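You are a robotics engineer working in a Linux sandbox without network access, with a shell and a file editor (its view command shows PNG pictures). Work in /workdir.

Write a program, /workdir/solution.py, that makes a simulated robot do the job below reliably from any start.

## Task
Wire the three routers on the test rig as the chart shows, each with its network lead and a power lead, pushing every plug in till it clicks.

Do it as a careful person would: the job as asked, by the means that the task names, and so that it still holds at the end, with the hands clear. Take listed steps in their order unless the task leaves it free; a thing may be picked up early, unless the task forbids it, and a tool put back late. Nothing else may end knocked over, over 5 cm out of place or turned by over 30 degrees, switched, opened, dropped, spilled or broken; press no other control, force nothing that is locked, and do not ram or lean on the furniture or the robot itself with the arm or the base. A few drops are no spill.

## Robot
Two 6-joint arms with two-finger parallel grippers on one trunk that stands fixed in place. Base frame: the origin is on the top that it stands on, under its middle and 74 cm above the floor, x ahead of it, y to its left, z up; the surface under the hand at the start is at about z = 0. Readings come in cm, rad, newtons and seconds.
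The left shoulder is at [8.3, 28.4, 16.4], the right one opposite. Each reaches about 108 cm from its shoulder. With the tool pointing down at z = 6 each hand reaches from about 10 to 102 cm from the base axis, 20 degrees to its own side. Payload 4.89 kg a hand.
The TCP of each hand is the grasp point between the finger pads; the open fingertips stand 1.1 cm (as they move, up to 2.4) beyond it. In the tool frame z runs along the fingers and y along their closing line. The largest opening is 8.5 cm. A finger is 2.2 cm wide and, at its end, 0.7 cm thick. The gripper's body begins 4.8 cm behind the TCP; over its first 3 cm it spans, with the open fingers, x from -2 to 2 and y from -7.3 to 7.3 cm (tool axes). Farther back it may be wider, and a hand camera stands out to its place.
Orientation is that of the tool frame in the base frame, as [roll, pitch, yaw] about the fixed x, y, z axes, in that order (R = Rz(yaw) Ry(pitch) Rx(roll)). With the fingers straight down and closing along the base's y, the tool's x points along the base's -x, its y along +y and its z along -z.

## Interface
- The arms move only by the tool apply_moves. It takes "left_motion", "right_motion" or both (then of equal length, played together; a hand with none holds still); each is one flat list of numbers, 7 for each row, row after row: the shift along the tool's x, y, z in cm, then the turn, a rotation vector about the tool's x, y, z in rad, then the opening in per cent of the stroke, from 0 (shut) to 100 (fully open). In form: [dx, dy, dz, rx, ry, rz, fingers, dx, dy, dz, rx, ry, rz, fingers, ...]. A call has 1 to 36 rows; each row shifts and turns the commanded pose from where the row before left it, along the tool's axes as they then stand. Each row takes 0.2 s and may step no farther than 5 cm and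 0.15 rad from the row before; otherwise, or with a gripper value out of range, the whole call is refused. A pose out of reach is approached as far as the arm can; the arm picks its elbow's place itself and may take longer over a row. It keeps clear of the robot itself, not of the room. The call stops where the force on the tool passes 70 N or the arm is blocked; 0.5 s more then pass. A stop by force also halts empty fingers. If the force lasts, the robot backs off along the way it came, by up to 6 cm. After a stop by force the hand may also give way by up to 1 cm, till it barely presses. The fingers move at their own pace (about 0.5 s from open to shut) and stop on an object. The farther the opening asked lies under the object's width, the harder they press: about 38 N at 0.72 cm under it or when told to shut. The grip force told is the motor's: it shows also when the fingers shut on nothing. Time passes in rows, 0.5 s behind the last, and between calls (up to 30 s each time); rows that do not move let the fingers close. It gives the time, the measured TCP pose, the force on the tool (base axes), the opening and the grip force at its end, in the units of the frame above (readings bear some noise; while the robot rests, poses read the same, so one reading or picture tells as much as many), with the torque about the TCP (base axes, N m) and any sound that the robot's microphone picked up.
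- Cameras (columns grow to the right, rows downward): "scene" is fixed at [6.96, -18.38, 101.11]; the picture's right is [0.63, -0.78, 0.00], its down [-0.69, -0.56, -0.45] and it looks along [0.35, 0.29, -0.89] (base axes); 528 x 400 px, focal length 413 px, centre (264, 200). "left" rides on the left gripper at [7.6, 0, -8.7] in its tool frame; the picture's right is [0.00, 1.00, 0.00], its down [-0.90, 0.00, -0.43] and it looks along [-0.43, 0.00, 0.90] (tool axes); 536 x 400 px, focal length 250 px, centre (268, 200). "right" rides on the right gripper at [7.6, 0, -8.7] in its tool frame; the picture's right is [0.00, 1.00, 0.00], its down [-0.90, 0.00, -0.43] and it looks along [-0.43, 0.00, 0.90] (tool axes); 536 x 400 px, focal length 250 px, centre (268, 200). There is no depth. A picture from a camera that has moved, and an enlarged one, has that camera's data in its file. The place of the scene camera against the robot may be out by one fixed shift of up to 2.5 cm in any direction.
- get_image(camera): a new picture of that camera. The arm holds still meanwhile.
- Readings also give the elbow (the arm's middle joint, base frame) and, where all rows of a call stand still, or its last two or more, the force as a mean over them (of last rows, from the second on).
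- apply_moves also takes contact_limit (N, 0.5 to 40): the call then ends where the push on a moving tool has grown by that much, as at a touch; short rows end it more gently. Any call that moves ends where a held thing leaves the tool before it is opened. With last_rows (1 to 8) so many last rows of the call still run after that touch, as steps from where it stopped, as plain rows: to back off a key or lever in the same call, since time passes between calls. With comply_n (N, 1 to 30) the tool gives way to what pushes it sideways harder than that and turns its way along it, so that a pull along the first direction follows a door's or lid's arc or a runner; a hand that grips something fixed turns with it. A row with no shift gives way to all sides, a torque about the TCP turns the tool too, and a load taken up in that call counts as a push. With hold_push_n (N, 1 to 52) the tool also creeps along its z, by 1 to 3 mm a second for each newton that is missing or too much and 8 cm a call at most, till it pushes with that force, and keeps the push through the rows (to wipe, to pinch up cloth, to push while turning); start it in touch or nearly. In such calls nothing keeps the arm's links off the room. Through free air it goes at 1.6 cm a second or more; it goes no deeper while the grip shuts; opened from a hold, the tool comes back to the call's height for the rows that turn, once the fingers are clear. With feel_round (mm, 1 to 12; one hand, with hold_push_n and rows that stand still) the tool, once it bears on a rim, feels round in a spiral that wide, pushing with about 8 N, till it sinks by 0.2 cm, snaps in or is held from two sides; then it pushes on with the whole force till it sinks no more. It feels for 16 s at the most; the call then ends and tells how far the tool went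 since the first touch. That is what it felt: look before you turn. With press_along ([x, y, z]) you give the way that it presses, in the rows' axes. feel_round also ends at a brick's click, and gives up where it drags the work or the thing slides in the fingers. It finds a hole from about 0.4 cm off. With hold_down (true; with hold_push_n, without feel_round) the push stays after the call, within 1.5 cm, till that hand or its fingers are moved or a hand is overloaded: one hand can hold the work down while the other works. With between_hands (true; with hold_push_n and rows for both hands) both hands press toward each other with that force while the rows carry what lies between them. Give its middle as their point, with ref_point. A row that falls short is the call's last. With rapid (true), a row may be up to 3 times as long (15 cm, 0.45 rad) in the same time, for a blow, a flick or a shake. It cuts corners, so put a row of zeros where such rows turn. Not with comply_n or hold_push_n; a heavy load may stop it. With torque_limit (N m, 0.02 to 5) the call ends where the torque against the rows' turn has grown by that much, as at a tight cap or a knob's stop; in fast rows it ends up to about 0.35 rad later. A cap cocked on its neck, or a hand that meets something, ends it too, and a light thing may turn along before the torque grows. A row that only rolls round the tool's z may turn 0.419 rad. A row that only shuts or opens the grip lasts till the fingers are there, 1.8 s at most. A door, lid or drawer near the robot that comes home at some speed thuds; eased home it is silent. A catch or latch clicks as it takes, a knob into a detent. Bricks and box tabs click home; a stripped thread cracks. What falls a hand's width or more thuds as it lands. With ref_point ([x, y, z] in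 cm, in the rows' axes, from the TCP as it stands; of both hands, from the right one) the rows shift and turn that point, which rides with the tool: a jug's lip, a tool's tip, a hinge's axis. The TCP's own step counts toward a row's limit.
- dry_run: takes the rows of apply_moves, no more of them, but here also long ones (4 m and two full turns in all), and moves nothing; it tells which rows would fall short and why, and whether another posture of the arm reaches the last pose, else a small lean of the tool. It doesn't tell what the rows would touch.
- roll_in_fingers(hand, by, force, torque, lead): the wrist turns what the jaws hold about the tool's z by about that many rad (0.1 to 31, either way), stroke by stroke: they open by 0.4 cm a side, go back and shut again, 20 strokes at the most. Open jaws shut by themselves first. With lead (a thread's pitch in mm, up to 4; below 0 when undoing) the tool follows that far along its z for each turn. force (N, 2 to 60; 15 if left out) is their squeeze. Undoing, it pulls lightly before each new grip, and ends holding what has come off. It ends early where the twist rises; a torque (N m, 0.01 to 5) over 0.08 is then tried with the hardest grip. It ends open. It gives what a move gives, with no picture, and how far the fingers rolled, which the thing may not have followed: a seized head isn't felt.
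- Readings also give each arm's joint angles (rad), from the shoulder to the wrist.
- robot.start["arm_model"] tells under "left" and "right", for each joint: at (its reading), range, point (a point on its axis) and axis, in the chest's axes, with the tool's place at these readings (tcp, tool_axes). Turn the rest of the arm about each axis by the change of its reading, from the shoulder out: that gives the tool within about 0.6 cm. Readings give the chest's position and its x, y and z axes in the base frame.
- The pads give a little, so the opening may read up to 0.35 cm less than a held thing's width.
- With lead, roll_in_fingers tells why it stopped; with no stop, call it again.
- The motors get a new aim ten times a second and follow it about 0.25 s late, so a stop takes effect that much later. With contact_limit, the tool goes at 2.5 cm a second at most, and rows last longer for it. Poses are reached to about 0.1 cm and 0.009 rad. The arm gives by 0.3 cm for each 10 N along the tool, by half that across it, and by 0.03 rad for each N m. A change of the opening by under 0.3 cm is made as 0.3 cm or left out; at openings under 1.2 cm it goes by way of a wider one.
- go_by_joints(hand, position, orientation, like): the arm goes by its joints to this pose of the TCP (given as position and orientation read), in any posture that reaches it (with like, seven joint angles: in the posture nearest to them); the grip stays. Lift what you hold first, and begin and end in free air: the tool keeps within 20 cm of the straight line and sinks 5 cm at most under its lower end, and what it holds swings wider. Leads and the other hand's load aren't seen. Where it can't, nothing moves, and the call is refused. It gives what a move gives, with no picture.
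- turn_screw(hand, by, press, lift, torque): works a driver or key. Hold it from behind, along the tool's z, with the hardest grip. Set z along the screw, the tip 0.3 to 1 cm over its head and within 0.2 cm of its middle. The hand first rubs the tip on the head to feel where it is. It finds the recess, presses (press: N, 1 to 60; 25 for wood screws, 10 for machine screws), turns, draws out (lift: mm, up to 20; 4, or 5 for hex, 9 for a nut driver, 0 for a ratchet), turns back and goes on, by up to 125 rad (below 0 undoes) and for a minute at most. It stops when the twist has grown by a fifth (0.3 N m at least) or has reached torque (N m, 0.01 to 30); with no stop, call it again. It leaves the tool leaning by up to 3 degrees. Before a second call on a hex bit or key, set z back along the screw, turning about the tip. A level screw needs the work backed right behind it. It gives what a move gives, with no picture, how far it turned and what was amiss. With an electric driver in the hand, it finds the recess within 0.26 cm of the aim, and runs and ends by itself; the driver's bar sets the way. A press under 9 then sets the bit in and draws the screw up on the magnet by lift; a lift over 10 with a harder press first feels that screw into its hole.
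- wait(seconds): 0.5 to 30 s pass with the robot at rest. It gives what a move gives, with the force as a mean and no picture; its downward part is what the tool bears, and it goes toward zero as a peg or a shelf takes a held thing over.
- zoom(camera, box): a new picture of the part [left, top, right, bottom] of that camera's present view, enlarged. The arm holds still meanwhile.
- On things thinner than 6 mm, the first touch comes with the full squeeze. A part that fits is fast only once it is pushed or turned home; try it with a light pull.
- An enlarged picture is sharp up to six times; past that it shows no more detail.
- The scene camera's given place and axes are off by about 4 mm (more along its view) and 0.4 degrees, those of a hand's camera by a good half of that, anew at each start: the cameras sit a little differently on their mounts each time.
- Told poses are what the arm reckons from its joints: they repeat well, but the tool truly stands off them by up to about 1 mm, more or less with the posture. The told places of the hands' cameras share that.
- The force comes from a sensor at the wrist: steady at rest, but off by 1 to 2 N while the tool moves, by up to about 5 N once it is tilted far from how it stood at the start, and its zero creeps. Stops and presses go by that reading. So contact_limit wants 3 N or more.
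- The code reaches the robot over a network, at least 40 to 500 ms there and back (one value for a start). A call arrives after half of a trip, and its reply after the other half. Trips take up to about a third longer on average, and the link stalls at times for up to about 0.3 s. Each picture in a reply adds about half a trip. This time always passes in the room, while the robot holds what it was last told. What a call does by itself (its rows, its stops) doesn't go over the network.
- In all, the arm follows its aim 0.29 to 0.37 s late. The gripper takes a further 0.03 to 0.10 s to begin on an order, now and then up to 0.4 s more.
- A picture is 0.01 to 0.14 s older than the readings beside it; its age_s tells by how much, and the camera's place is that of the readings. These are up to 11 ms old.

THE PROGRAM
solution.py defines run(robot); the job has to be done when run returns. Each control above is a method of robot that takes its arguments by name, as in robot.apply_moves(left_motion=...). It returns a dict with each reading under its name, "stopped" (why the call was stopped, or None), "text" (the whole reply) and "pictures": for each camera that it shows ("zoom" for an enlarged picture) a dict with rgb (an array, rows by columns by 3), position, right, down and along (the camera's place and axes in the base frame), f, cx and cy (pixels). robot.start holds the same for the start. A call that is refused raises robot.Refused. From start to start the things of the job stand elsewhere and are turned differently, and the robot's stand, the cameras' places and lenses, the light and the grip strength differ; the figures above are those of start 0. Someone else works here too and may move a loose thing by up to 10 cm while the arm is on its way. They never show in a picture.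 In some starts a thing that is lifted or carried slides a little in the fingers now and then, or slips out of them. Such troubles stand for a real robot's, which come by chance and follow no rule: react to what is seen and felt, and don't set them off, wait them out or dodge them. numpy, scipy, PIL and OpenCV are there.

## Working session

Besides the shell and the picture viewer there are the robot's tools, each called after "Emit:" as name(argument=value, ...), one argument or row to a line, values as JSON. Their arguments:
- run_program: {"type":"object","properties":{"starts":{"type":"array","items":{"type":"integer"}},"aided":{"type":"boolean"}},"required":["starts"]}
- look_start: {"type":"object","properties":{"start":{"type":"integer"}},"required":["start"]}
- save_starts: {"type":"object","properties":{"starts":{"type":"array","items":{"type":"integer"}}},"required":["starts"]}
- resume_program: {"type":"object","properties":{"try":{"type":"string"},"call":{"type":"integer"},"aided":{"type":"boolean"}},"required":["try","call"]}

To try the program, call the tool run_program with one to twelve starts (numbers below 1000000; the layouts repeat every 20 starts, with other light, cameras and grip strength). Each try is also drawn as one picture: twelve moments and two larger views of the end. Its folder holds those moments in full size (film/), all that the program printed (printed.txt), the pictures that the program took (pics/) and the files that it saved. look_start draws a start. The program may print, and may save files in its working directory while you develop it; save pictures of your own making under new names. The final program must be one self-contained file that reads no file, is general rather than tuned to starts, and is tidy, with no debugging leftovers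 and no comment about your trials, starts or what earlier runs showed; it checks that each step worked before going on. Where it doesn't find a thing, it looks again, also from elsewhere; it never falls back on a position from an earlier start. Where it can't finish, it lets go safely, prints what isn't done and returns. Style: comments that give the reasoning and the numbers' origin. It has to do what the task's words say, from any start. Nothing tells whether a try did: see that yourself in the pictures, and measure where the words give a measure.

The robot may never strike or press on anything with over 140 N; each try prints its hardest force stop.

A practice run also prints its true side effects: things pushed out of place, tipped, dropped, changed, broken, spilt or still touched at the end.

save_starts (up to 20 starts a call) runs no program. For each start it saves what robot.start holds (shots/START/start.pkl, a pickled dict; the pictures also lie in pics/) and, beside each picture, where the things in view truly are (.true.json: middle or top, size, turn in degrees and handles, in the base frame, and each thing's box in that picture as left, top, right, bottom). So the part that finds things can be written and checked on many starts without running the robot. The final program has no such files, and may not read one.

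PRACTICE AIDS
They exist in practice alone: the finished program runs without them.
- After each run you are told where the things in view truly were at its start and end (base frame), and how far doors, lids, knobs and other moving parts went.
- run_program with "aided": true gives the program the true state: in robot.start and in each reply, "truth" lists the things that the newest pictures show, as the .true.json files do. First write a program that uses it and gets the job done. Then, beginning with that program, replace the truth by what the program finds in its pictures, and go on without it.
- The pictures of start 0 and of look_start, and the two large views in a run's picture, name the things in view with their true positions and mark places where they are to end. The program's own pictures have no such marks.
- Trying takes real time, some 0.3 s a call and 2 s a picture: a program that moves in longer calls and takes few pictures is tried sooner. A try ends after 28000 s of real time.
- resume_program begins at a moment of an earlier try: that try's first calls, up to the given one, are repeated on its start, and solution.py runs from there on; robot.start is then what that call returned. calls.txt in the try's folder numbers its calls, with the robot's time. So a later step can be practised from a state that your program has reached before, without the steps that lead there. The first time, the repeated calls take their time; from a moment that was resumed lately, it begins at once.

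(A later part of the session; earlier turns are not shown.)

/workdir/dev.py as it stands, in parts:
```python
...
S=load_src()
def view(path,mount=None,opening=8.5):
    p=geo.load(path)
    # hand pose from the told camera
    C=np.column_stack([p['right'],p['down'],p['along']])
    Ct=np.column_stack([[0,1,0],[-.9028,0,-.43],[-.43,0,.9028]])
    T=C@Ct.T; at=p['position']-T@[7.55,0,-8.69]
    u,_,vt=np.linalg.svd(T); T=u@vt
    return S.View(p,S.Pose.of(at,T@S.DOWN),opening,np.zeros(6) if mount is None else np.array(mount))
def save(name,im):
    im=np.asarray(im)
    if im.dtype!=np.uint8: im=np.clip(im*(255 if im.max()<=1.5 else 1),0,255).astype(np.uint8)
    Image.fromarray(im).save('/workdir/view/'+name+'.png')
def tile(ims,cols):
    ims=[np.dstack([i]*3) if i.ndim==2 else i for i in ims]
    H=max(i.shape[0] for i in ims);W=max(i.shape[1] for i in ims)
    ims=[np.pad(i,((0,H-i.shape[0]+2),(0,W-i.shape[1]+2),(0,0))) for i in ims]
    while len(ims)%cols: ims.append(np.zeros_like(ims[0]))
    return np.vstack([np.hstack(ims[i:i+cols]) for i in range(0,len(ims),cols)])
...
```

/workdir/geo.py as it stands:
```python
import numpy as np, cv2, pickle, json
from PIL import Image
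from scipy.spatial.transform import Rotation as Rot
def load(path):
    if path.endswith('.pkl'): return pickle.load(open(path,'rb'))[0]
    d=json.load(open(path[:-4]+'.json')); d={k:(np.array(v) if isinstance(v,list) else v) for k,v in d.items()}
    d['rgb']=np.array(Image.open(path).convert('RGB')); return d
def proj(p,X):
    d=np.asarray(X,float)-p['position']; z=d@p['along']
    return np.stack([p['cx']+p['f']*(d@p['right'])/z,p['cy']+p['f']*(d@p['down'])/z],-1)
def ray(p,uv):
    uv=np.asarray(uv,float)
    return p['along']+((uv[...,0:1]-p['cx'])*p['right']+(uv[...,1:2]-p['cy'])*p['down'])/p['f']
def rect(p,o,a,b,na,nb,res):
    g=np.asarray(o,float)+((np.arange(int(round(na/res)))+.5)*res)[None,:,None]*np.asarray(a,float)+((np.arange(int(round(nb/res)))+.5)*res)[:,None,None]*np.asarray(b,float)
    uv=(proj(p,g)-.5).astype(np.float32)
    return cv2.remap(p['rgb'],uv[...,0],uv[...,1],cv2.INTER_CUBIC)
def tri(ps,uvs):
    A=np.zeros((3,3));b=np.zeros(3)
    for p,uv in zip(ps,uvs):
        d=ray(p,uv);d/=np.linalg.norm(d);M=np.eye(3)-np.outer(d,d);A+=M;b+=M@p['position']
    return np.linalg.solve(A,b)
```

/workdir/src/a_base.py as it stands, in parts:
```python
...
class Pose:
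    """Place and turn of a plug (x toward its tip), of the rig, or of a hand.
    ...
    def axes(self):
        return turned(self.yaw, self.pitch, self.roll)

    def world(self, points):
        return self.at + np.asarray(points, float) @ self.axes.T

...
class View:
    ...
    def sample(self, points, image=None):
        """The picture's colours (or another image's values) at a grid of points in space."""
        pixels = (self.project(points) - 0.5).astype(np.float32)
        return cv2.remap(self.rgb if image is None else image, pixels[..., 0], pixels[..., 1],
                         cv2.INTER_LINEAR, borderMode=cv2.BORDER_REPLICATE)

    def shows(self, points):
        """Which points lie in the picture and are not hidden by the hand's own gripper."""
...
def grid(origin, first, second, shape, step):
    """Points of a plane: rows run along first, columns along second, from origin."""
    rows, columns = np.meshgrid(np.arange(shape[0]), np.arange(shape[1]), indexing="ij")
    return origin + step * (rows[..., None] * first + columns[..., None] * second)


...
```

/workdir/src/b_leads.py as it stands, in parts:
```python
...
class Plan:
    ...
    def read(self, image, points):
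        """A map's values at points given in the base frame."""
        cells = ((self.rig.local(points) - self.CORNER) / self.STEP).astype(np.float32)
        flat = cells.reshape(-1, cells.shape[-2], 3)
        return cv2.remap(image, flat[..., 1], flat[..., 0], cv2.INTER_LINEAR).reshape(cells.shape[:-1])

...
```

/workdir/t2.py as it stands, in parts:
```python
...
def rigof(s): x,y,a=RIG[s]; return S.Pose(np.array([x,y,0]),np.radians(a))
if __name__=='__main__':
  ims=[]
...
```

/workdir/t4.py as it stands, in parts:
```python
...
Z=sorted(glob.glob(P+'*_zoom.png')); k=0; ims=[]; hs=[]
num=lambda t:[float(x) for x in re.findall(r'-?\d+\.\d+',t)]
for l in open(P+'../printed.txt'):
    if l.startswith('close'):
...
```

```bash
cd /workdir && cat > t5.py <<'E'
# mosaic of each survey of a run: python t5.py RUN out first last cols
from dev import *
import re
run,out=sys.argv[1],sys.argv[2]; a,b=int(sys.argv[3]),int(sys.argv[4]); cols=int(sys.argv[5]) if len(sys.argv)>5 else 3
P=glob.glob(f'runs/{run}*')[0]+'/'
L=open(P+'printed.txt').read().splitlines()
num=lambda t:[float(x) for x in re.findall(r'-?\d+\.\d+',t)]
M={}
for l in L:
    if re.match(r'(left|right) \d+ \[',l):
        n=num(l); M[l.split()[0]]=np.array(n[4:10])*[1,1,1,.001,.001,.001]; rig=S.Pose(np.array(n[:3]),np.radians(n[3]))
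fs=sorted([f for f in glob.glob(P+'pics/*.png') if 'zoom' not in f and 'scene' not in f],key=lambda f:int(f.split('/')[-1].split('_')[0]))
vs=[(f,view(f,M[f.split('_')[-1][:-4]])) for f in fs]
vs=[(f,v) for f,v in vs if v.hand_pose.pitch<-0.15 or True]
sv=[(f,v) for f,v in vs if v.hand_pose.pitch<-0.2 and v.hand_pose.at[2]>20]
pairs=[sv[i:i+2] for i in range(0,len(sv)-1,2)]
names=[l.split('{')[0] for l in L if l.startswith('survey')]+['end']*5
def mosaic(pair,step=0.14):
    pts=S.grid(rig.world([2,46,1.9]),-rig.axes[:,0],-rig.axes[:,1],(int(34/step),int(88/step)),step)
    w=[v.shows(pts)*(40/np.linalg.norm(pts-v.at,axis=-1))**40+1e-30 for _,v in pair]
    im=sum(wi[...,None]*v.sample(pts)*150/np.median(v.sample(pts).max(-1)) for wi,(_,v) in zip(w,pair))/sum(w)[...,None]
    return np.clip(im*1.15,0,255).astype(np.uint8)
if __name__=='__main__':
    ims=[]
    for k in range(a,min(b,len(pairs))):
        im=mosaic(pairs[k]); cv2.putText(im,f'{k} {names[k]} '+pairs[k][0][0].split('/')[-1],(4,232),0,.45,(255,255,255),1); ims.append(im)
    save(out,tile(ims,cols)); print(len(pairs))
E
python t5.py 019_start1/ a 0 18 3
```

```text
Traceback (most recent call last):
  File "/workdir/t5.py", line 6, in <module>
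    L=open(P+'printed.txt').read().splitlines()
      ~~~~^^^^^^^^^^^^^^^^^
FileNotFoundError: [Errno 2] No such file or directory: 'runs/019_start1/film/printed.txt'
```

View /workdir/view/a.png

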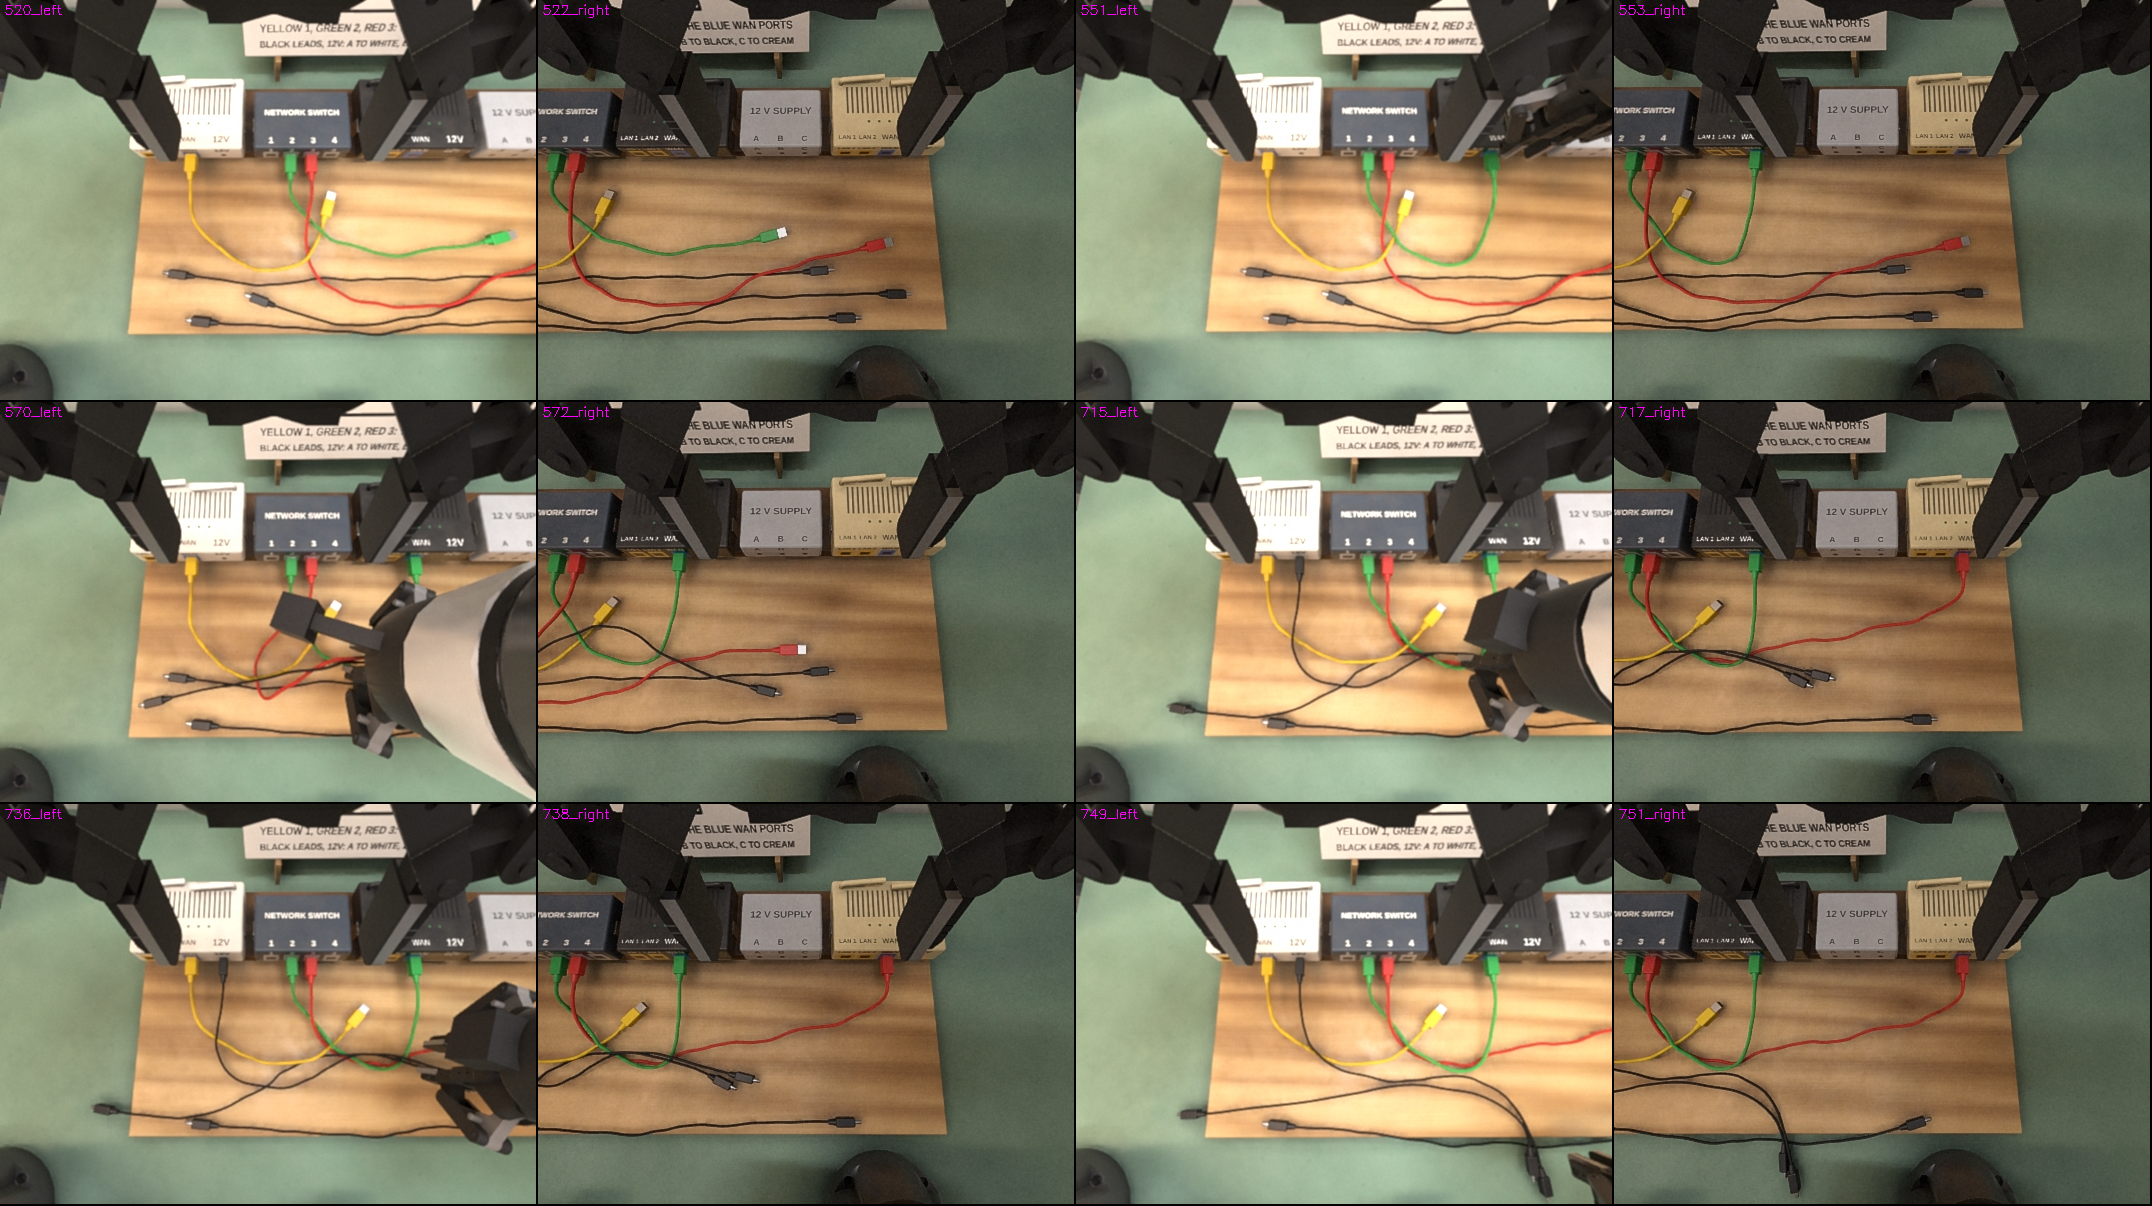

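```bash
cd /workdir && ls && ls src runs && wc -l src/* && cat build.sh && cat src/a_base.py
```

```text
__pycache__
ba0.pkl
ba0.py
build.sh
dev.py
geo.py
lib0.py
mont.py
old_d_job_017.py
pics
pk.py
resume_head.py
runs
sheet.py
shots
solution.py
src
start0
t1.py
t2.py
t3.py
t4.py
t5.py
view
runs:
002_start1
003_start0
004_start0
005_start0
006_start0
007_start0
008_start0
009_start0
010_start0
011_start0
012_start0
013_start0
014_start13
015_start1
015_start13
015_start18
015_start3
015_start6
015_start8
016_start0
016_start1
016_start13
016_start18
017_start18
018_start1
019_start1
019_start13
020_start13
021_start13
022_start13

src:
a_base.py
b_leads.py
d_job.py
z_exp.py
z_reach.py
  366 src/a_base.py
  321 src/b_leads.py
  529 src/d_job.py
   42 src/z_exp.py
   32 src/z_reach.py
 1290 total
cd /workdir; cat src/[a-y]_*.py > solution.py; if [ -n "$1" ]; then cat src/z_$1.py >> solution.py; fi; python -m py_compile solution.py
"""Wire the three routers on the test rig: six leads, twelve plugs, one plug at a time.

Lengths are in cm, angles in rad, forces in N. All looking is done with the hand cameras.
"""
import itertools
from dataclasses import dataclass

import cv2
import numpy as np
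from numpy.lib.stride_tricks import sliding_window_view
from scipy.optimize import least_squares, linear_sum_assignment, minimize
from scipy.spatial.transform import Rotation

# ---------------------------------------------------------------- the rig and the leads
# The rig's own frame: the origin lies on the table under the middle of the row of boxes,
# x goes into their fronts, y runs along them to the left. Sizes are measured on the rig.
BOARD_TOP = 1.4
BOARD_DEPTH, BOARD_HALF_LENGTH = 24.2, 38.0     # the part in front of the boxes
SOCKET_HEIGHT = 4.8
SOCKETS = {
    "white LAN1": 35.55, "white LAN2": 32.85, "white WAN": 29.75, "white 12V": 25.25,
    "switch 1": 18.65, "switch 2": 15.85, "switch 3": 13.05, "switch 4": 10.25,
    "black LAN1": 4.55, "black LAN2": 1.85, "black WAN": -1.25, "black 12V": -5.75,
    "supply A": -12.35, "supply B": -15.55, "supply C": -18.75,
    "cream LAN1": -24.45, "cream LAN2": -27.15, "cream WAN": -30.25, "cream 12V": -34.75,
}
POWER_SOCKETS = [name for name in SOCKETS if "12V" in name or "supply" in name]
NETWORK_SOCKETS = [name for name in SOCKETS if name not in POWER_SOCKETS]

# The chart: "Yellow 1, green 2, red 3: to the blue WAN ports. Black leads, 12 V: A to white,
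# B to black, C to cream." Each row: colour, cord length, left socket, right socket.
CHART = [
    ("yellow", 30.0, "white WAN", "switch 1"),
    ("green", 33.0, "switch 2", "black WAN"),
    ("red", 55.0, "switch 3", "cream WAN"),
    ("black", 48.0, "white 12V", "supply A"),
    ("black", 48.0, "black 12V", "supply B"),
    ("black", 48.0, "supply C", "cream 12V"),
]

# ---------------------------------------------------------------- poses
DOWN = np.diag([-1.0, 1.0, -1.0])   # fingers down; the camera rides on the robot's side of them
UP = np.array([0.0, 0.0, 1.0])


def turned(yaw, pitch=0.0, roll=0.0):
    """Axes whose x heads along yaw and points upward by pitch."""
    return Rotation.from_euler("ZYX", [yaw, -pitch, roll]).as_matrix()


def heading(yaw):
    return np.array([np.cos(yaw), np.sin(yaw), 0.0])


def unit(vectors):
    return vectors / np.linalg.norm(vectors, axis=-1, keepdims=True)


def wrapped(angle):
    return (angle + np.pi) % (2 * np.pi) - np.pi


@dataclass
class Pose:
    """Place and turn of a plug (x toward its tip), of the rig, or of a hand.

    For a hand, x points away from its camera and z toward its wrist, so it holds a level plug
    upright when both have the same yaw, and a positive pitch leans the wrist back.
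    """
    at: np.ndarray
    yaw: float = 0.0
    pitch: float = 0.0
    roll: float = 0.0

    @classmethod
    def of(cls, at, axes):
        yaw, dip, roll = Rotation.from_matrix(axes).as_euler("ZYX")
        return cls(np.asarray(at, float), yaw, -dip, roll)

    @property
    def axes(self):
        return turned(self.yaw, self.pitch, self.roll)

    def world(self, points):
        return self.at + np.asarray(points, float) @ self.axes.T

    def local(self, points):
        return (np.asarray(points, float) - self.at) @ self.axes

    def shifted(self, by):
        return Pose(self.at + by, self.yaw, self.pitch, self.roll)

    def __mul__(self, inner):
        return Pose.of(self.world(inner.at), self.axes @ inner.axes)

    def inverse(self):
        return Pose.of(-self.at @ self.axes, self.axes.T)


# ---------------------------------------------------------------- pictures
FINGER_TIP = 2.4            # beyond the TCP, at the small openings used on plugs
FINGER_HALF_WIDTH = 1.1


class View:
    """A hand camera's picture, with the hand's pose and the correction of its mount."""

    def __init__(self, picture, hand_pose, opening, mount):
        self.rgb = np.asarray(picture["rgb"], np.float32)
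        self.f = picture["f"]
        self.centre = np.array([picture["cx"], picture["cy"]], float)
        self.told_at = np.array(picture["position"], float)
        self.told_axes = np.column_stack([picture[k] for k in ("right", "down", "along")])
        self.hand_pose, self.opening = hand_pose, opening
        self.remount(mount)

    def remount(self, mount):
        self.at = self.told_at + self.told_axes @ mount[:3]
        self.axes = self.told_axes @ Rotation.from_rotvec(mount[3:]).as_matrix()

    def project(self, points):
        seen = (np.asarray(points, float) - self.at) @ self.axes
        return self.centre + self.f * seen[..., :2] / np.maximum(seen[..., 2:], 0.1)

    def sample(self, points, image=None):
        """The picture's colours (or another image's values) at a grid of points in space."""
        pixels = (self.project(points) - 0.5).astype(np.float32)
        return cv2.remap(self.rgb if image is None else image, pixels[..., 0], pixels[..., 1],
                         cv2.INTER_LINEAR, borderMode=cv2.BORDER_REPLICATE)

    def shows(self, points):
        """Which points lie in the picture and are not hidden by the hand's own gripper."""
        pixels = self.project(points)
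        inside = np.all((pixels > 1) & (pixels < np.array(self.rgb.shape[1::-1]) - 1), axis=-1)
        eye = self.hand_pose.local(self.at)
        sight = self.hand_pose.local(points) - eye
        # The line of sight where it passes the fingers' near edge.
        passing = eye + sight * ((-FINGER_HALF_WIDTH - eye[0]) / np.maximum(sight[..., :1], 1e-3))
        above_tip = passing[..., 2] + FINGER_TIP + 0.1
        aside = np.abs(passing[..., 1]) - self.opening / 2
        # It may still meet a pad's face farther on, where it has spread by up to a third.
        spread = np.abs(passing[..., 1]) * np.clip(above_tip / 9.0, 0, 0.34)
        on_finger = (above_tip > 0) & (aside + spread > -0.05) & (aside < 1.5 + above_tip)
        return inside & ~on_finger & (above_tip < 6.0)


def grid(origin, first, second, shape, step):
    """Points of a plane: rows run along first, columns along second, from origin."""
    rows, columns = np.meshgrid(np.arange(shape[0]), np.arange(shape[1]), indexing="ij")
    return origin + step * (rows[..., None] * first + columns[..., None] * second)


def blurred(image, sigma):
    return cv2.GaussianBlur(image, (0, 0), sigma)


def tint(rgb, colour):
    """How strongly each pixel shows a colour, as a share of its brightness."""
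    r, g, b = np.moveaxis(rgb, -1, 0)
    excess = {"red": r - 2 * g + np.minimum(b, g),
              "green": g - np.maximum(r, b),
              "yellow": np.minimum(r, g) - b - 0.5 * np.abs(r - g),
              "blue": b - r}[colour]
    return excess / (rgb.max(axis=-1) + 15.0)


# ---------------------------------------------------------------- hands
STROKE = 8.5
ROW_SHIFT, ROW_TURN, MOST_ROWS = 4.0, 0.14, 36      # a little under the interface's limits


class Hand:
    """One arm. Moves are reckoned from the measured pose, so errors never add up."""

    def __init__(self, robot, side):
        self.robot, self.side = robot, side
        self.sign = 1 if side == "left" else -1
        first_joint = robot.start["arm_model"][side]["point"][0]
        self.base = (np.array(robot.start["chest position"]) + first_joint) * [1, 1, 0]
        self.mount = np.zeros(6)
        self.opening = STROKE
        self.snapped = False
        self.note(robot.start)

    def note(self, reply):
        axes = Rotation.from_euler("xyz", reply[self.side + "_orientation"]).as_matrix()
        self.pose = Pose.of(reply[self.side + "_position"], axes @ DOWN)
        self.width = reply[self.side + "_gripper_width"]
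        self.force = np.array(reply[self.side + "_contact_force"], float)
        self.stopped = reply["stopped"]
        self.snapped |= any("snap" in line or "click" in line
                            for line in reply["text"].splitlines() if line.startswith("heard"))

    def rows(self, path, shift=ROW_SHIFT, turn=ROW_TURN):
        """Rows along straight lines through the poses; yaw never wraps, so no wrist winds up."""
        rows, now = [], self.pose
        for goal in path:
            start = now
            swing = np.array([goal.yaw - start.yaw, goal.pitch - start.pitch,
                              goal.roll - start.roll])
            count = int(np.ceil(max(np.linalg.norm(goal.at - start.at) / shift,
                                    np.abs(swing).sum() / turn, 1)))
            for share in np.arange(1, count + 1) / count:
                step = Pose(start.at + share * (goal.at - start.at),
                            *(np.array([start.yaw, start.pitch, start.roll]) + share * swing))
                tool = now.axes @ DOWN
                spin = Rotation.from_matrix(tool.T @ step.axes @ DOWN).as_rotvec()
                rows.append([*((step.at - now.at) @ tool), *spin, 100 * self.opening / STROKE])
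                now = step
        return rows

    def still(self, count=1):
        return [[0.0] * 6 + [100 * self.opening / STROKE]] * count

    def play(self, rows, **options):
        """Run the rows; True if nothing stopped them."""
        for first in range(0, len(rows), MOST_ROWS):
            motion = [float(v) for row in rows[first:first + MOST_ROWS] for v in row]
            self.note(self.robot.apply_moves(**{self.side + "_motion": motion}, **options))
            if self.stopped:
                return False
        return True

    def move(self, *path, shift=ROW_SHIFT, **options):
        """Go through the poses; True if the hand got there. The still row lets it settle."""
        done = self.play(self.rows(path, shift) + self.still(), **options)
        return done and np.linalg.norm(self.pose.at - path[-1].at) < 1.0

    def reaches(self, *path):
        motion = [float(v) for row in self.rows(path, 15.0, 0.6)[:MOST_ROWS] for v in row]
        try:
            reply = self.robot.dry_run(**{self.side + "_motion": motion})
        except self.robot.Refused:
            return False
        return "fall short" not in reply["text"]

    def open_to(self, opening):
        self.opening = opening
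        return self.play(self.still(3))

    def look(self, at=None, zoom=1.0):
        """A picture; enlarged around a point in space if one is given."""
        if at is None:
            picture = self.robot.get_image(camera=self.side)["pictures"][self.side]
        else:
            picture = self.robot.zoom(camera=self.side, box=self.box(at, zoom))["pictures"]["zoom"]
        return View(picture, self.pose, self.width, self.mount)

    def box(self, at, zoom):
        # The camera keeps its place on the hand, so the picture at the start stands for any.
        start = self.robot.start
        axes = Rotation.from_euler("xyz", start[self.side + "_orientation"]).as_matrix()
        then = Pose.of(start[self.side + "_position"], axes @ DOWN)
        view = View(start["pictures"][self.side], then, STROKE, self.mount)
        whole = np.array(view.rgb.shape[1::-1])
        size = np.round(whole / zoom)
        corner = np.clip(np.round(view.project(then.world(self.pose.local(at))) - size / 2),
                         0, whole - size)
        return [int(v) for v in (*corner, *(corner + size))]


# ---------------------------------------------------------------- finding the rig
def socket_at(rig, name):
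    return rig.world([0.0, SOCKETS[name], SOCKET_HEIGHT])


def rough_rig(views):
    """Match the routers' blue and yellow frames, as a pattern, in the plane of the sockets.

    Returns the best pose and how many routers show there.
    """
    step, shape = 0.2, (300, 800)
    points = grid(np.array([15.0, -80.0, SOCKET_HEIGHT]), heading(0), heading(np.pi / 2),
                  shape, step)
    spots = {}
    for colour in ("blue", "yellow"):
        seen = []
        for view in views:
            flat = view.sample(points, tint(view.rgb, colour))
            seen.append((blurred(flat, 0.6 / step) - blurred(flat, 2.0 / step))
                        * view.shows(points))
        # A frame stands out from its surroundings by 0.1 or more.
        spots[colour] = np.clip(np.max(seen, axis=0) / 0.1, 0, None).astype(np.float32)

    def frame(name, yaw):
        y = SOCKETS[name] / step
        offset = np.float32([[1, 0, y * np.cos(yaw)], [0, 1, -y * np.sin(yaw)]])
        return cv2.warpAffine(spots["blue" if "WAN" in name else "yellow"], offset, shape[::-1],
                              flags=cv2.WARP_INVERSE_MAP | cv2.INTER_LINEAR)

    best = (-1.0, None, 0)
    for yaw in np.radians(np.arange(-30, 30.1, 1.0)):
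        routers = np.array([np.cbrt(frame(box + " WAN", yaw) * frame(box + " LAN1", yaw)
                                    * frame(box + " LAN2", yaw))
                            for box in ("white", "black", "cream")])
        score = routers.sum(axis=0)
        i, j = np.unravel_index(score.argmax(), shape)
        if score[i, j] > best[0]:
            best = (score[i, j], Pose(points[i, j] * [1, 1, 0], yaw),
                    int((routers[:, i, j] > 0.4).sum()))
    return best[1:]


def socket_pixel(view, rig, name, reach):
    """Where an empty socket shows, within reach of its expected place; None if it is unclear.

    A socket looks the same when turned half round, whatever its colours and the light, so
    its middle is the point about which the straightened picture best matches itself.
    """
    step = 0.04
    half = np.array([0.55, 0.55] if name in POWER_SOCKETS else [0.65, 0.85])
    window, span = np.round(half / step).astype(int), int(round(reach / step))
    across = rig.axes[:, 1]
    middle = socket_at(rig, name)
    corner = middle - step * ((window[0] + span) * UP + (window[1] + span) * across)
    if not view.shows(middle + np.outer([-0.7, 0, 0.7], half[1] * across)).all():
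        return None
    patch = np.sqrt(view.sample(grid(corner, UP, across, 2 * (window + span) + 1, step)))
    tiles = sliding_window_view(blurred(patch, 1.0) - blurred(patch, 5.0), 2 * window + 1,
                                axis=(0, 1))
    match = np.einsum("ijckl,ijckl->ij", tiles, tiles[..., ::-1, ::-1])
    plausible = np.ones(match.shape, bool)
    if name in NETWORK_SOCKETS:     # a dark hole with a lighter frame on all four sides
        shade = sliding_window_view(blurred(patch.max(axis=-1), 2.0), 2 * window + 1)
        rows, columns = window
        plausible = (shade[..., [0, -1, rows, rows], [columns, columns, 0, -1]].min(axis=-1)
                     > 1.04 * shade[..., rows, columns])
    i, j = np.unravel_index((match * plausible).argmax(), match.shape)
    if (min(i, j) == 0 or max(i, j) == 2 * span or match[i, j] < 0.5 * (tiles[i, j] ** 2).sum()
            or match[i, j] < match[i - 1:i + 2, j - 1:j + 2].max()):
        return None

    def summit(before, top, after):
        return (before - after) / (2 * (before + after - 2 * top))

    rise = i - span + summit(*match[i - 1:i + 2, j])
    side = j - span + summit(*match[i, j - 1:j + 2])
    return view.project(middle + step * (rise * UP + side * across))


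def fit_rig(views, rig, names, reach, mount=None):
    """The rig's pose from the sockets seen; with a mount given, that is refined along with it.

    Returns the pose, the mount and how many sightings agree with them.
    """
    sightings = [(view, name, pixel) for view in views for name in names
                 if np.linalg.norm(socket_at(rig, name) - view.at) < 36.0   # too small beyond
                 for pixel in [socket_pixel(view, rig, name, reach)] if pixel is not None]
    if not sightings:
        return rig, mount, 0
    # What is known beforehand: the rig within about 1 cm, a mount as the interface says.
    start = np.r_[rig.at[:2], rig.yaw, [] if mount is None else np.zeros(6)]
    spread = np.r_[1.0, 1.0, 0.02, [0.25] * 3, [0.005] * 3][:len(start)]

    def misses(x):
        if mount is not None:
            for view in views:
                view.remount(x[3:])
        pose = Pose(np.r_[x[:2], 0.0], x[2])
        off = np.ravel([(view.project(socket_at(pose, name)) - pixel) / view.f
                        for view, name, pixel in sightings]) / 0.002    # about half a pixel
        return np.r_[off / (1 + off ** 2) ** 0.25, (x - start) / spread]    # strays count less

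    x = least_squares(misses, start, x_scale=spread).x
    agreeing = (np.abs(misses(x)[:2 * len(sightings)]).reshape(-1, 2).max(axis=1) < 1.5).sum()
    return Pose(np.r_[x[:2], 0.0], x[2]), (None if mount is None else x[3:]), int(agreeing)
```

```bash
cd /workdir && cat src/b_leads.py
```

```text
# ---------------------------------------------------------------- finding plugs and cords
COLOURS = ("yellow", "green", "red", "black")
PLUG_HEIGHT, BODY_HALF_LENGTH, RELIEF_END, CORD_RADIUS = 1.2, 1.25, 2.35, 0.22
LYING_HEIGHT = BOARD_TOP + PLUG_HEIGHT / 2


def ring(x, half_width, half_height):
    around = np.arange(12) * np.pi / 6
    return np.column_stack([np.full(12, x), half_width * np.cos(around),
                            half_height * np.sin(around)])


def corners(xs, half_width, half_height):
    return np.array(list(itertools.product(xs, (-half_width, half_width),
                                           (-half_height, half_height))))


class Kind:
    """A plug's measures and the points that span its three parts, about its body's middle."""

    def __init__(self, width, tip, nose):
        self.width, self.tip, self.nose = width, tip, nose
        edge = 0.2      # radius of the body's edges
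        ball = np.array([d for d in itertools.product((-1, 0, 1), repeat=3) if any(d)], float)
        ball *= edge / np.linalg.norm(ball, axis=1, keepdims=True)
        core = corners((edge - BODY_HALF_LENGTH, BODY_HALF_LENGTH - edge), width / 2 - edge,
                       PLUG_HEIGHT / 2 - edge)
        self.body = (core[:, None] + ball).reshape(-1, 3)
        self.relief = np.vstack([ring(-BODY_HALF_LENGTH, 0.46, 0.46), ring(-RELIEF_END, 0.33, 0.33)])


NETWORK = Kind(1.5, 2.55, np.vstack([corners((1.25, 2.35), 0.585, 0.4),
                                     corners((2.55,), 0.585, 0.2)]))
POWER = Kind(1.2, 2.2, np.vstack([ring(1.25, 0.275, 0.275), ring(1.95, 0.275, 0.275),
                                  ring(2.12, 0.2, 0.2), ring(2.2, 0.08, 0.08)]))


def kind_of(colour):
    return POWER if colour == "black" else NETWORK


def likeness(view, rig, close=False, dimmest=0.35):
    """For each lead's colour and for metal: how much each pixel looks like it, 0 to 1.

    All is judged against the bare board and the pixel's surroundings, as light and colour
    cast vary. Surroundings count as at least dimmest times as vivid as the board.
    """
    rgb = blurred(view.rgb, 0.7)
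    spots = grid(rig.world([-BOARD_DEPTH, -BOARD_HALF_LENGTH, BOARD_TOP]), *rig.axes.T[:2],
                 (96, 304), 0.25)
    bare = view.sample(spots, rgb)[view.shows(spots)]
    wood = np.median(bare if len(bare) > 20 else rgb.reshape(-1, 3), axis=0)
    per_cm = view.f / (view.at[2] - BOARD_TOP)
    wide = np.ones((2 * int(1.7 * per_cm) + 1,) * 2, np.uint8)      # wider than any plug

    def vividness(c):
        return 3 * c.max(axis=-1) - 2 * c.min(axis=-1)

    def saturation(c):
        return 1 - c.min(axis=-1) / (c.max(axis=-1) + 1)

    margins = {"metal": (0.55 - saturation(rgb) / saturation(wood)) / 0.3}
    # Black plastic is dim and, even where it glints, grey; wood in shadow keeps its colour.
    around = cv2.morphologyEx(blurred(vividness(rgb), 1.5), cv2.MORPH_CLOSE, wide)
    around = np.clip(around / vividness(wood), dimmest, 1.1) * vividness(wood)
    margins["black"] = (0.62 - vividness(rgb) / around) / 0.4
    for colour, gap in (("yellow", 0.12), ("green", 0.3), ("red", 0.22)):
        shown = tint(rgb, colour)       # gap: half of what a plug in glare has over wood
        around = np.maximum(cv2.morphologyEx(blurred(shown, 1.5), cv2.MORPH_OPEN, wide),
                            tint(wood, colour))
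        gap = np.maximum(gap - 0.45 * (around - tint(wood, colour)), 0.11)  # the table is greenish
        margins[colour] = (shown - around - gap) / gap
    maps = {name: np.clip(0.5 + m, 0, 1).astype(np.float32) for name, m in margins.items()}
    # Green blurred into wood passes for yellow, and any lead in deep shade for black.
    maps["yellow"] *= 1 - cv2.dilate(maps["green"], np.ones((5, 5), np.uint8))
    maps["black"] *= 1 - np.max([maps[c] for c in COLOURS[:3]], axis=0) * (saturation(rgb) > 0.45)
    if close:   # near by, the shade beside a plug shows, and need not be taken for it
        maps["black"] *= np.maximum(maps["metal"], np.clip(2 * margins["black"] - 1, 0, 1))
    return maps


def outline(view, points):
    return cv2.convexHull(np.round(16 * (view.project(points) - 0.5)).astype(np.int32))


def paint(image, hull, value):
    cv2.fillConvexPoly(image, hull, value, shift=4)


def seated_pose(rig, name):
    return rig * Pose(np.array([-BODY_HALF_LENGTH, SOCKETS[name], SOCKET_HEIGHT]))


class Plan:
    """The board and the table round it from above, as one map for each colour of lead."""
    STEP, SHAPE, CORNER = 0.15, (253, 774), np.array([-38.0, -58.0, LYING_HEIGHT - 0.1])

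    def __init__(self, views, rig, fixtures):
        """fixtures: sets of points whose hulls are to be left out, as they are no loose leads."""
        self.rig, self.eyes = rig, [view.at for view in views]
        points = grid(rig.world(self.CORNER), *rig.axes.T[:2], self.SHAPE, self.STEP)
        sums = {colour: np.zeros(self.SHAPE) for colour in COLOURS}
        weights = np.full(self.SHAPE, 1e-9)
        for view in views:
            loose = np.ones(view.rgb.shape[:2], np.float32)
            for fixture in fixtures:
                paint(loose, outline(view, fixture), 0)
            weight = view.shows(points) * (40 / np.linalg.norm(points - view.at, axis=-1)) ** 12
            maps = likeness(view, rig)
            for colour in COLOURS:
                sums[colour] += weight * view.sample(points, maps[colour] * loose)
            weights += weight
        before_boxes = rig.local(points)[..., 0] < -0.5
        self.maps = {c: (sums[c] / weights * before_boxes).astype(np.float32) for c in COLOURS}

    def read(self, image, points):
        """A map's values at points given in the base frame."""
        cells = ((self.rig.local(points) - self.CORNER) / self.STEP).astype(np.float32)
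        flat = cells.reshape(-1, cells.shape[-2], 3)
        return cv2.remap(image, flat[..., 1], flat[..., 0], cv2.INTER_LINEAR).reshape(cells.shape[:-1])

    def clutter(self, points):
        return self.read(np.max(list(self.maps.values()), axis=0), points)

    def crowding(self, spared=None):
        """A map of how near leads lie, leaving out the one along the spared points."""
        image = np.max(list(self.maps.values()), axis=0)
        if spared is not None:
            cells = (self.rig.local(spared) - self.CORNER)[:, 1::-1] / self.STEP
            for part, width in ((cells, 1.0), (cells[:3], 2.4)):    # the cord, its plug
                cv2.polylines(image, [np.round(part).astype(np.int32)], False, 0, int(width / self.STEP))
        return blurred(image, 1.1 / self.STEP)

    def apparent(self, plug):
        """Where a plug that is higher up shows on the maps."""
        eye = min(self.eyes, key=lambda at: np.linalg.norm(at - plug.at))
        return Pose(eye + (plug.at - eye) * (self.CORNER[2] - eye[2]) / (plug.at[2] - eye[2]), plug.yaw)

    def plugs(self, colour):
        """(score, pose) of what looks like a loose plug of this colour, the best first."""
        image, half = self.maps[colour], kind_of(colour).width / 2

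        def patch(xs, ys):
            return np.array([(x, y, 0) for x in xs for y in ys], float)

        along, both = np.linspace(-1, 1, 5), np.array([-1, 1])
        nose_end = 2.6 if colour == "black" else 1.8    # a barrel may look black itself
        parts = [(1.0, patch(along, np.linspace(0.2 - half, half - 0.2, 4))),       # body
                 (0.4, patch((-1.5, -1.9, -2.3, -2.8, -3.3), (0,))),                # relief, cord
                 (-0.5, patch(along, both * (half + 0.45))),                        # beside it
                 (-0.2, patch((1.8, 2.2, -2.1, -2.6), both * (half + 0.05))),       # shoulders
                 (-0.4, patch(nose_end + np.array([0, 0.4, 0.8]), (-0.15, 0.15)))]  # no cord ahead
        thick = blurred(image, 0.45 / self.STEP)
        peaks = ((thick > 0.5) & (thick == cv2.dilate(thick, np.ones((5, 5), np.uint8)))
                 & (blurred(image, 1.6 / self.STEP) < 0.6))
        yaws = np.arange(72) * np.pi / 36
        turns = np.array([turned(yaw) for yaw in yaws])
        offsets = patch(np.arange(-0.9, 1, 0.15), np.arange(-0.9, 1, 0.15))
        found = []
        for cell in np.argwhere(peaks):
            middles = self.rig.world(self.CORNER + self.STEP * np.r_[cell, 0]) + offsets
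            means = [self.read(image, middles[:, None, None] + points @ turns.transpose(0, 2, 1)
                               ).mean(axis=-1) for _, points in parts]
            score = sum(w * m for (w, _), m in zip(parts, means)) - 2 * np.maximum(0.75 - means[0], 0)
            i, j = np.unravel_index(score.argmax(), score.shape)
            found.append((float(score[i, j]), Pose(middles[i] + 0.1 * UP, wrapped(yaws[j]))))
        kept = []
        for score, pose in sorted(found, key=lambda item: -item[0]):
            if score > 0.55 and all(np.linalg.norm(pose.at - p.at) > 1.1 and
                                    np.linalg.norm(p.local(pose.at) / [2.4, 0.9, 9]) > 1
                                    for _, p in kept):
                kept.append((score, pose))
        return kept

    def trace(self, colour, plug, length):
        """The cord behind a plug: points 0.7 cm apart, and how plainly each one shows.

        Many paths are grown at once and the best kept; a cord cannot bend sharply, which
        carries a path straight over a crossing.
        """
        step, bends = 0.7, np.linspace(-0.3, 0.3, 9)
        # Only what is thin counts, and a faint cord as much as a plain one.
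        image = cv2.morphologyEx(blurred(self.maps[colour], 0.1 / self.STEP), cv2.MORPH_TOPHAT,
                                 cv2.getStructuringElement(cv2.MORPH_ELLIPSE, (9, 9)))
        image = 0.75 * np.minimum(image / 0.15, 1) + 0.25 * image
        paths = plug.world([[[-RELIEF_END, y, 0]] for y in (-0.2, 0, 0.2)])
        yaws, scores = np.full(3, plug.yaw + np.pi), np.zeros(3)
        for _ in range(int(length / step)):
            yaw = yaws[:, None] + bends
            way = step * np.stack([np.cos(yaw), np.sin(yaw), 0 * yaw], axis=-1)
            ends = paths[:, -1:] + way
            shown = (self.read(image, ends) + self.read(image, ends - way / 2)) / 2
            score = scores[:, None] + shown - 2 * np.maximum(0.5 - shown, 0) - 4 * bends ** 2
            order = np.argsort(-score, axis=None)
            state = np.column_stack([ends[..., :2].reshape(-1, 2) / 0.25, yaw.ravel() / 0.12])
            order = order[np.sort(np.unique(np.round(state[order]), axis=0, return_index=True)[1])]
            parent, bend = np.unravel_index(order[:200], score.shape)
            paths = np.concatenate([paths[parent], ends[parent, bend][:, None]], axis=1)
            yaws, scores = yaw[parent, bend], score[parent, bend]
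        return paths[0], self.read(image, paths[:1])[0]


class Silhouette:
    """How well a plug in some pose would fit one close picture, by its colour and its edges."""

    def __init__(self, view, rig, colour, near, dimmest=0.35):
        self.view, self.kind = view, kind_of(colour)
        distance = (near.at - view.at) @ view.axes[:, 2]
        self.pixel = distance / view.f
        rows, columns = np.indices(view.rgb.shape[:2])
        rays = np.dstack([(columns + 0.5 - view.centre[0]) / view.f,
                          (rows + 0.5 - view.centre[1]) / view.f, np.ones(rows.shape)])
        self.shown = view.shows(view.at + distance * rays @ view.axes.T).astype(np.float32)
        self.plastic = (2 * likeness(view, rig, True, dimmest)[colour] - 1) * self.shown
        sigma = 0.05 / self.pixel
        soft = blurred(np.sqrt(view.rgb), sigma)
        # Scaled so that a sharp edge reads as its step in brightness.
        self.slopes = [2.5 * sigma * np.gradient(soft, axis=axis) for axis in (1, 0)]

    def parts(self, pose):
        """The outlines of nose, body and relief, and a picture with 1, 2 and 3 on them."""
        hulls = [outline(self.view, pose.world(part))
                 for part in (self.kind.nose, self.kind.body, self.kind.relief)]
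        labels = np.zeros(self.plastic.shape, np.uint8)
        for label, hull in enumerate(hulls, 1):
            paint(labels, hull, label)
        return hulls, labels

    def edges(self, hull, labels, hidden_by):
        """Length of this outline that lies on edges of the picture, less the length that does not."""
        loop = np.vstack([hull[:, 0], hull[:1, 0]]) / 16.0
        sides = np.diff(loop, axis=0)
        reach = np.r_[0, np.cumsum(np.hypot(*sides.T))]
        stations = (np.arange(60) + 0.5) * reach[-1] / 60
        side = np.searchsorted(reach, stations) - 1
        along = sides[side] / np.hypot(*sides[side].T)[:, None]
        points = loop[side] + along * (stations - reach[side])[:, None]
        outward = along[:, ::-1] * [1, -1]
        outside = (points + 3 * outward).astype(np.float32)[None]
        free = ~np.isin(cv2.remap(labels, outside, None, cv2.INTER_NEAREST)[0], hidden_by)
        free &= cv2.remap(self.shown, outside, None, cv2.INTER_NEAREST)[0] > 0
        at = points.astype(np.float32)[None]
        step = np.abs(sum(cv2.remap(slope, at, None, cv2.INTER_LINEAR)[0] * outward[:, [k]]
                          for k, slope in enumerate(self.slopes))).max(axis=1)
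        return (step / (step + 2.0) - 0.2)[free].sum() * self.pixel * reach[-1] / 60

    def score(self, pose):
        hulls, labels = self.parts(pose)
        plastic = cv2.compare(labels, 1, cv2.CMP_GT)
        area = cv2.mean(self.plastic, plastic)[0] * cv2.countNonZero(plastic) * self.pixel ** 2
        return 0.6 * area + sum(self.edges(hull, labels, hidden_by)
                                for hull, hidden_by in zip(hulls, ((2, 3), (3,), (2,))))

    def share(self, pose):
        """The share of the plastic in view that has the right colour."""
        plastic = self.parts(pose)[1] > 1
        return 0.5 + 0.5 * self.plastic[plastic].sum() / (self.shown[plastic].sum() + 1)


def climb(score, start, steps, halvings=3):
    """The nearest maximum of score, by trying each step both ways and halving them."""
    best, top = np.array(start, float), score(start)
    for scale in 0.5 ** np.arange(halvings + 1):
        moved = True
        while moved:
            moved = False
            for step in (*steps, *(-np.array(steps))):
                tried = best + scale * np.array(step)
                value = score(tried)
                if value > top + 1e-4:
                    best, top, moved = tried, value, True
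    return best, top


def lying_pose(silhouettes, guess):
    """A loose plug's pose. From two sides its height and slope show too; it mostly lies flat."""
    sight = guess.local(silhouettes[0].view.at)
    steps = [[0.3, 0, 0, 0, 0], [0, 0.2, 0, 0, 0], [0, 0, 0.3, 0, 0], [0, 0, 0, 0.12, 0],
             [0, 0, 0, 0, 0.12], [*(0.4 * sight / sight[2]), 0, 0]]

    def pose(x):
        return Pose(guess.world(x[:3]), guess.yaw + x[3], guess.pitch + x[4])

    def score(x):
        plug = pose(x)
        return (sum(s.score(plug) for s in silhouettes)
                - 0.15 * abs(plug.at[2] - LYING_HEIGHT) - 0.4 * abs(plug.pitch))

    # Edges guide only from near by, so the start is the best of a coarse net.
    starts = [[x, y, 0, 0, 0] for x in np.arange(-0.9, 1, 0.15) for y in (-0.3, -0.15, 0, 0.15, 0.3)]
    best, top = climb(score, max(starts, key=score), steps)
    return pose(best), top


def held_pose(silhouette, expected, tip_ahead=None):
    """A held plug's pose in the hand's frame.

    The pads keep it in line sideways. The picture tells little along the line of sight, so
    there the plug is taken to have slid lengthwise, unless a touch has told how far ahead its
    tip is.
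    """
    hand = silhouette.view.hand_pose
    sight = expected.local(hand.local(silhouette.view.at))
    tip = [silhouette.kind.tip, 0, 0]

    def pose(x):
        return Pose(expected.world(x[:3]), 0.0, expected.pitch + x[3])

    def score(x):
        doubt = 0.05 * abs(x[0]) + 0.25 * abs(x[2]) + 0.4 * abs(x[3])
        if tip_ahead is not None:
            doubt += 2 * abs(expected.local(pose(x).world(tip))[0] - tip_ahead)
        return silhouette.score(hand * pose(x)) - doubt

    steps = [[0.3, 0, 0, 0], [0, 0.15, 0, 0], [0, 0, 0.25, 0], [0, 0, 0, 0.15],
             [*(0.3 * sight / sight[2]), 0], [0, 0, -0.15 * tip[0], 0.15]]
    tries = [climb(score, max(([x, 0, 0, pitch] for x in np.arange(-1.5, 1.1, 0.1)), key=score), steps)
             for pitch in (0, -0.2, 0.2, -0.45, 0.45)]
    return pose(max(tries, key=lambda item: item[1])[0])
```

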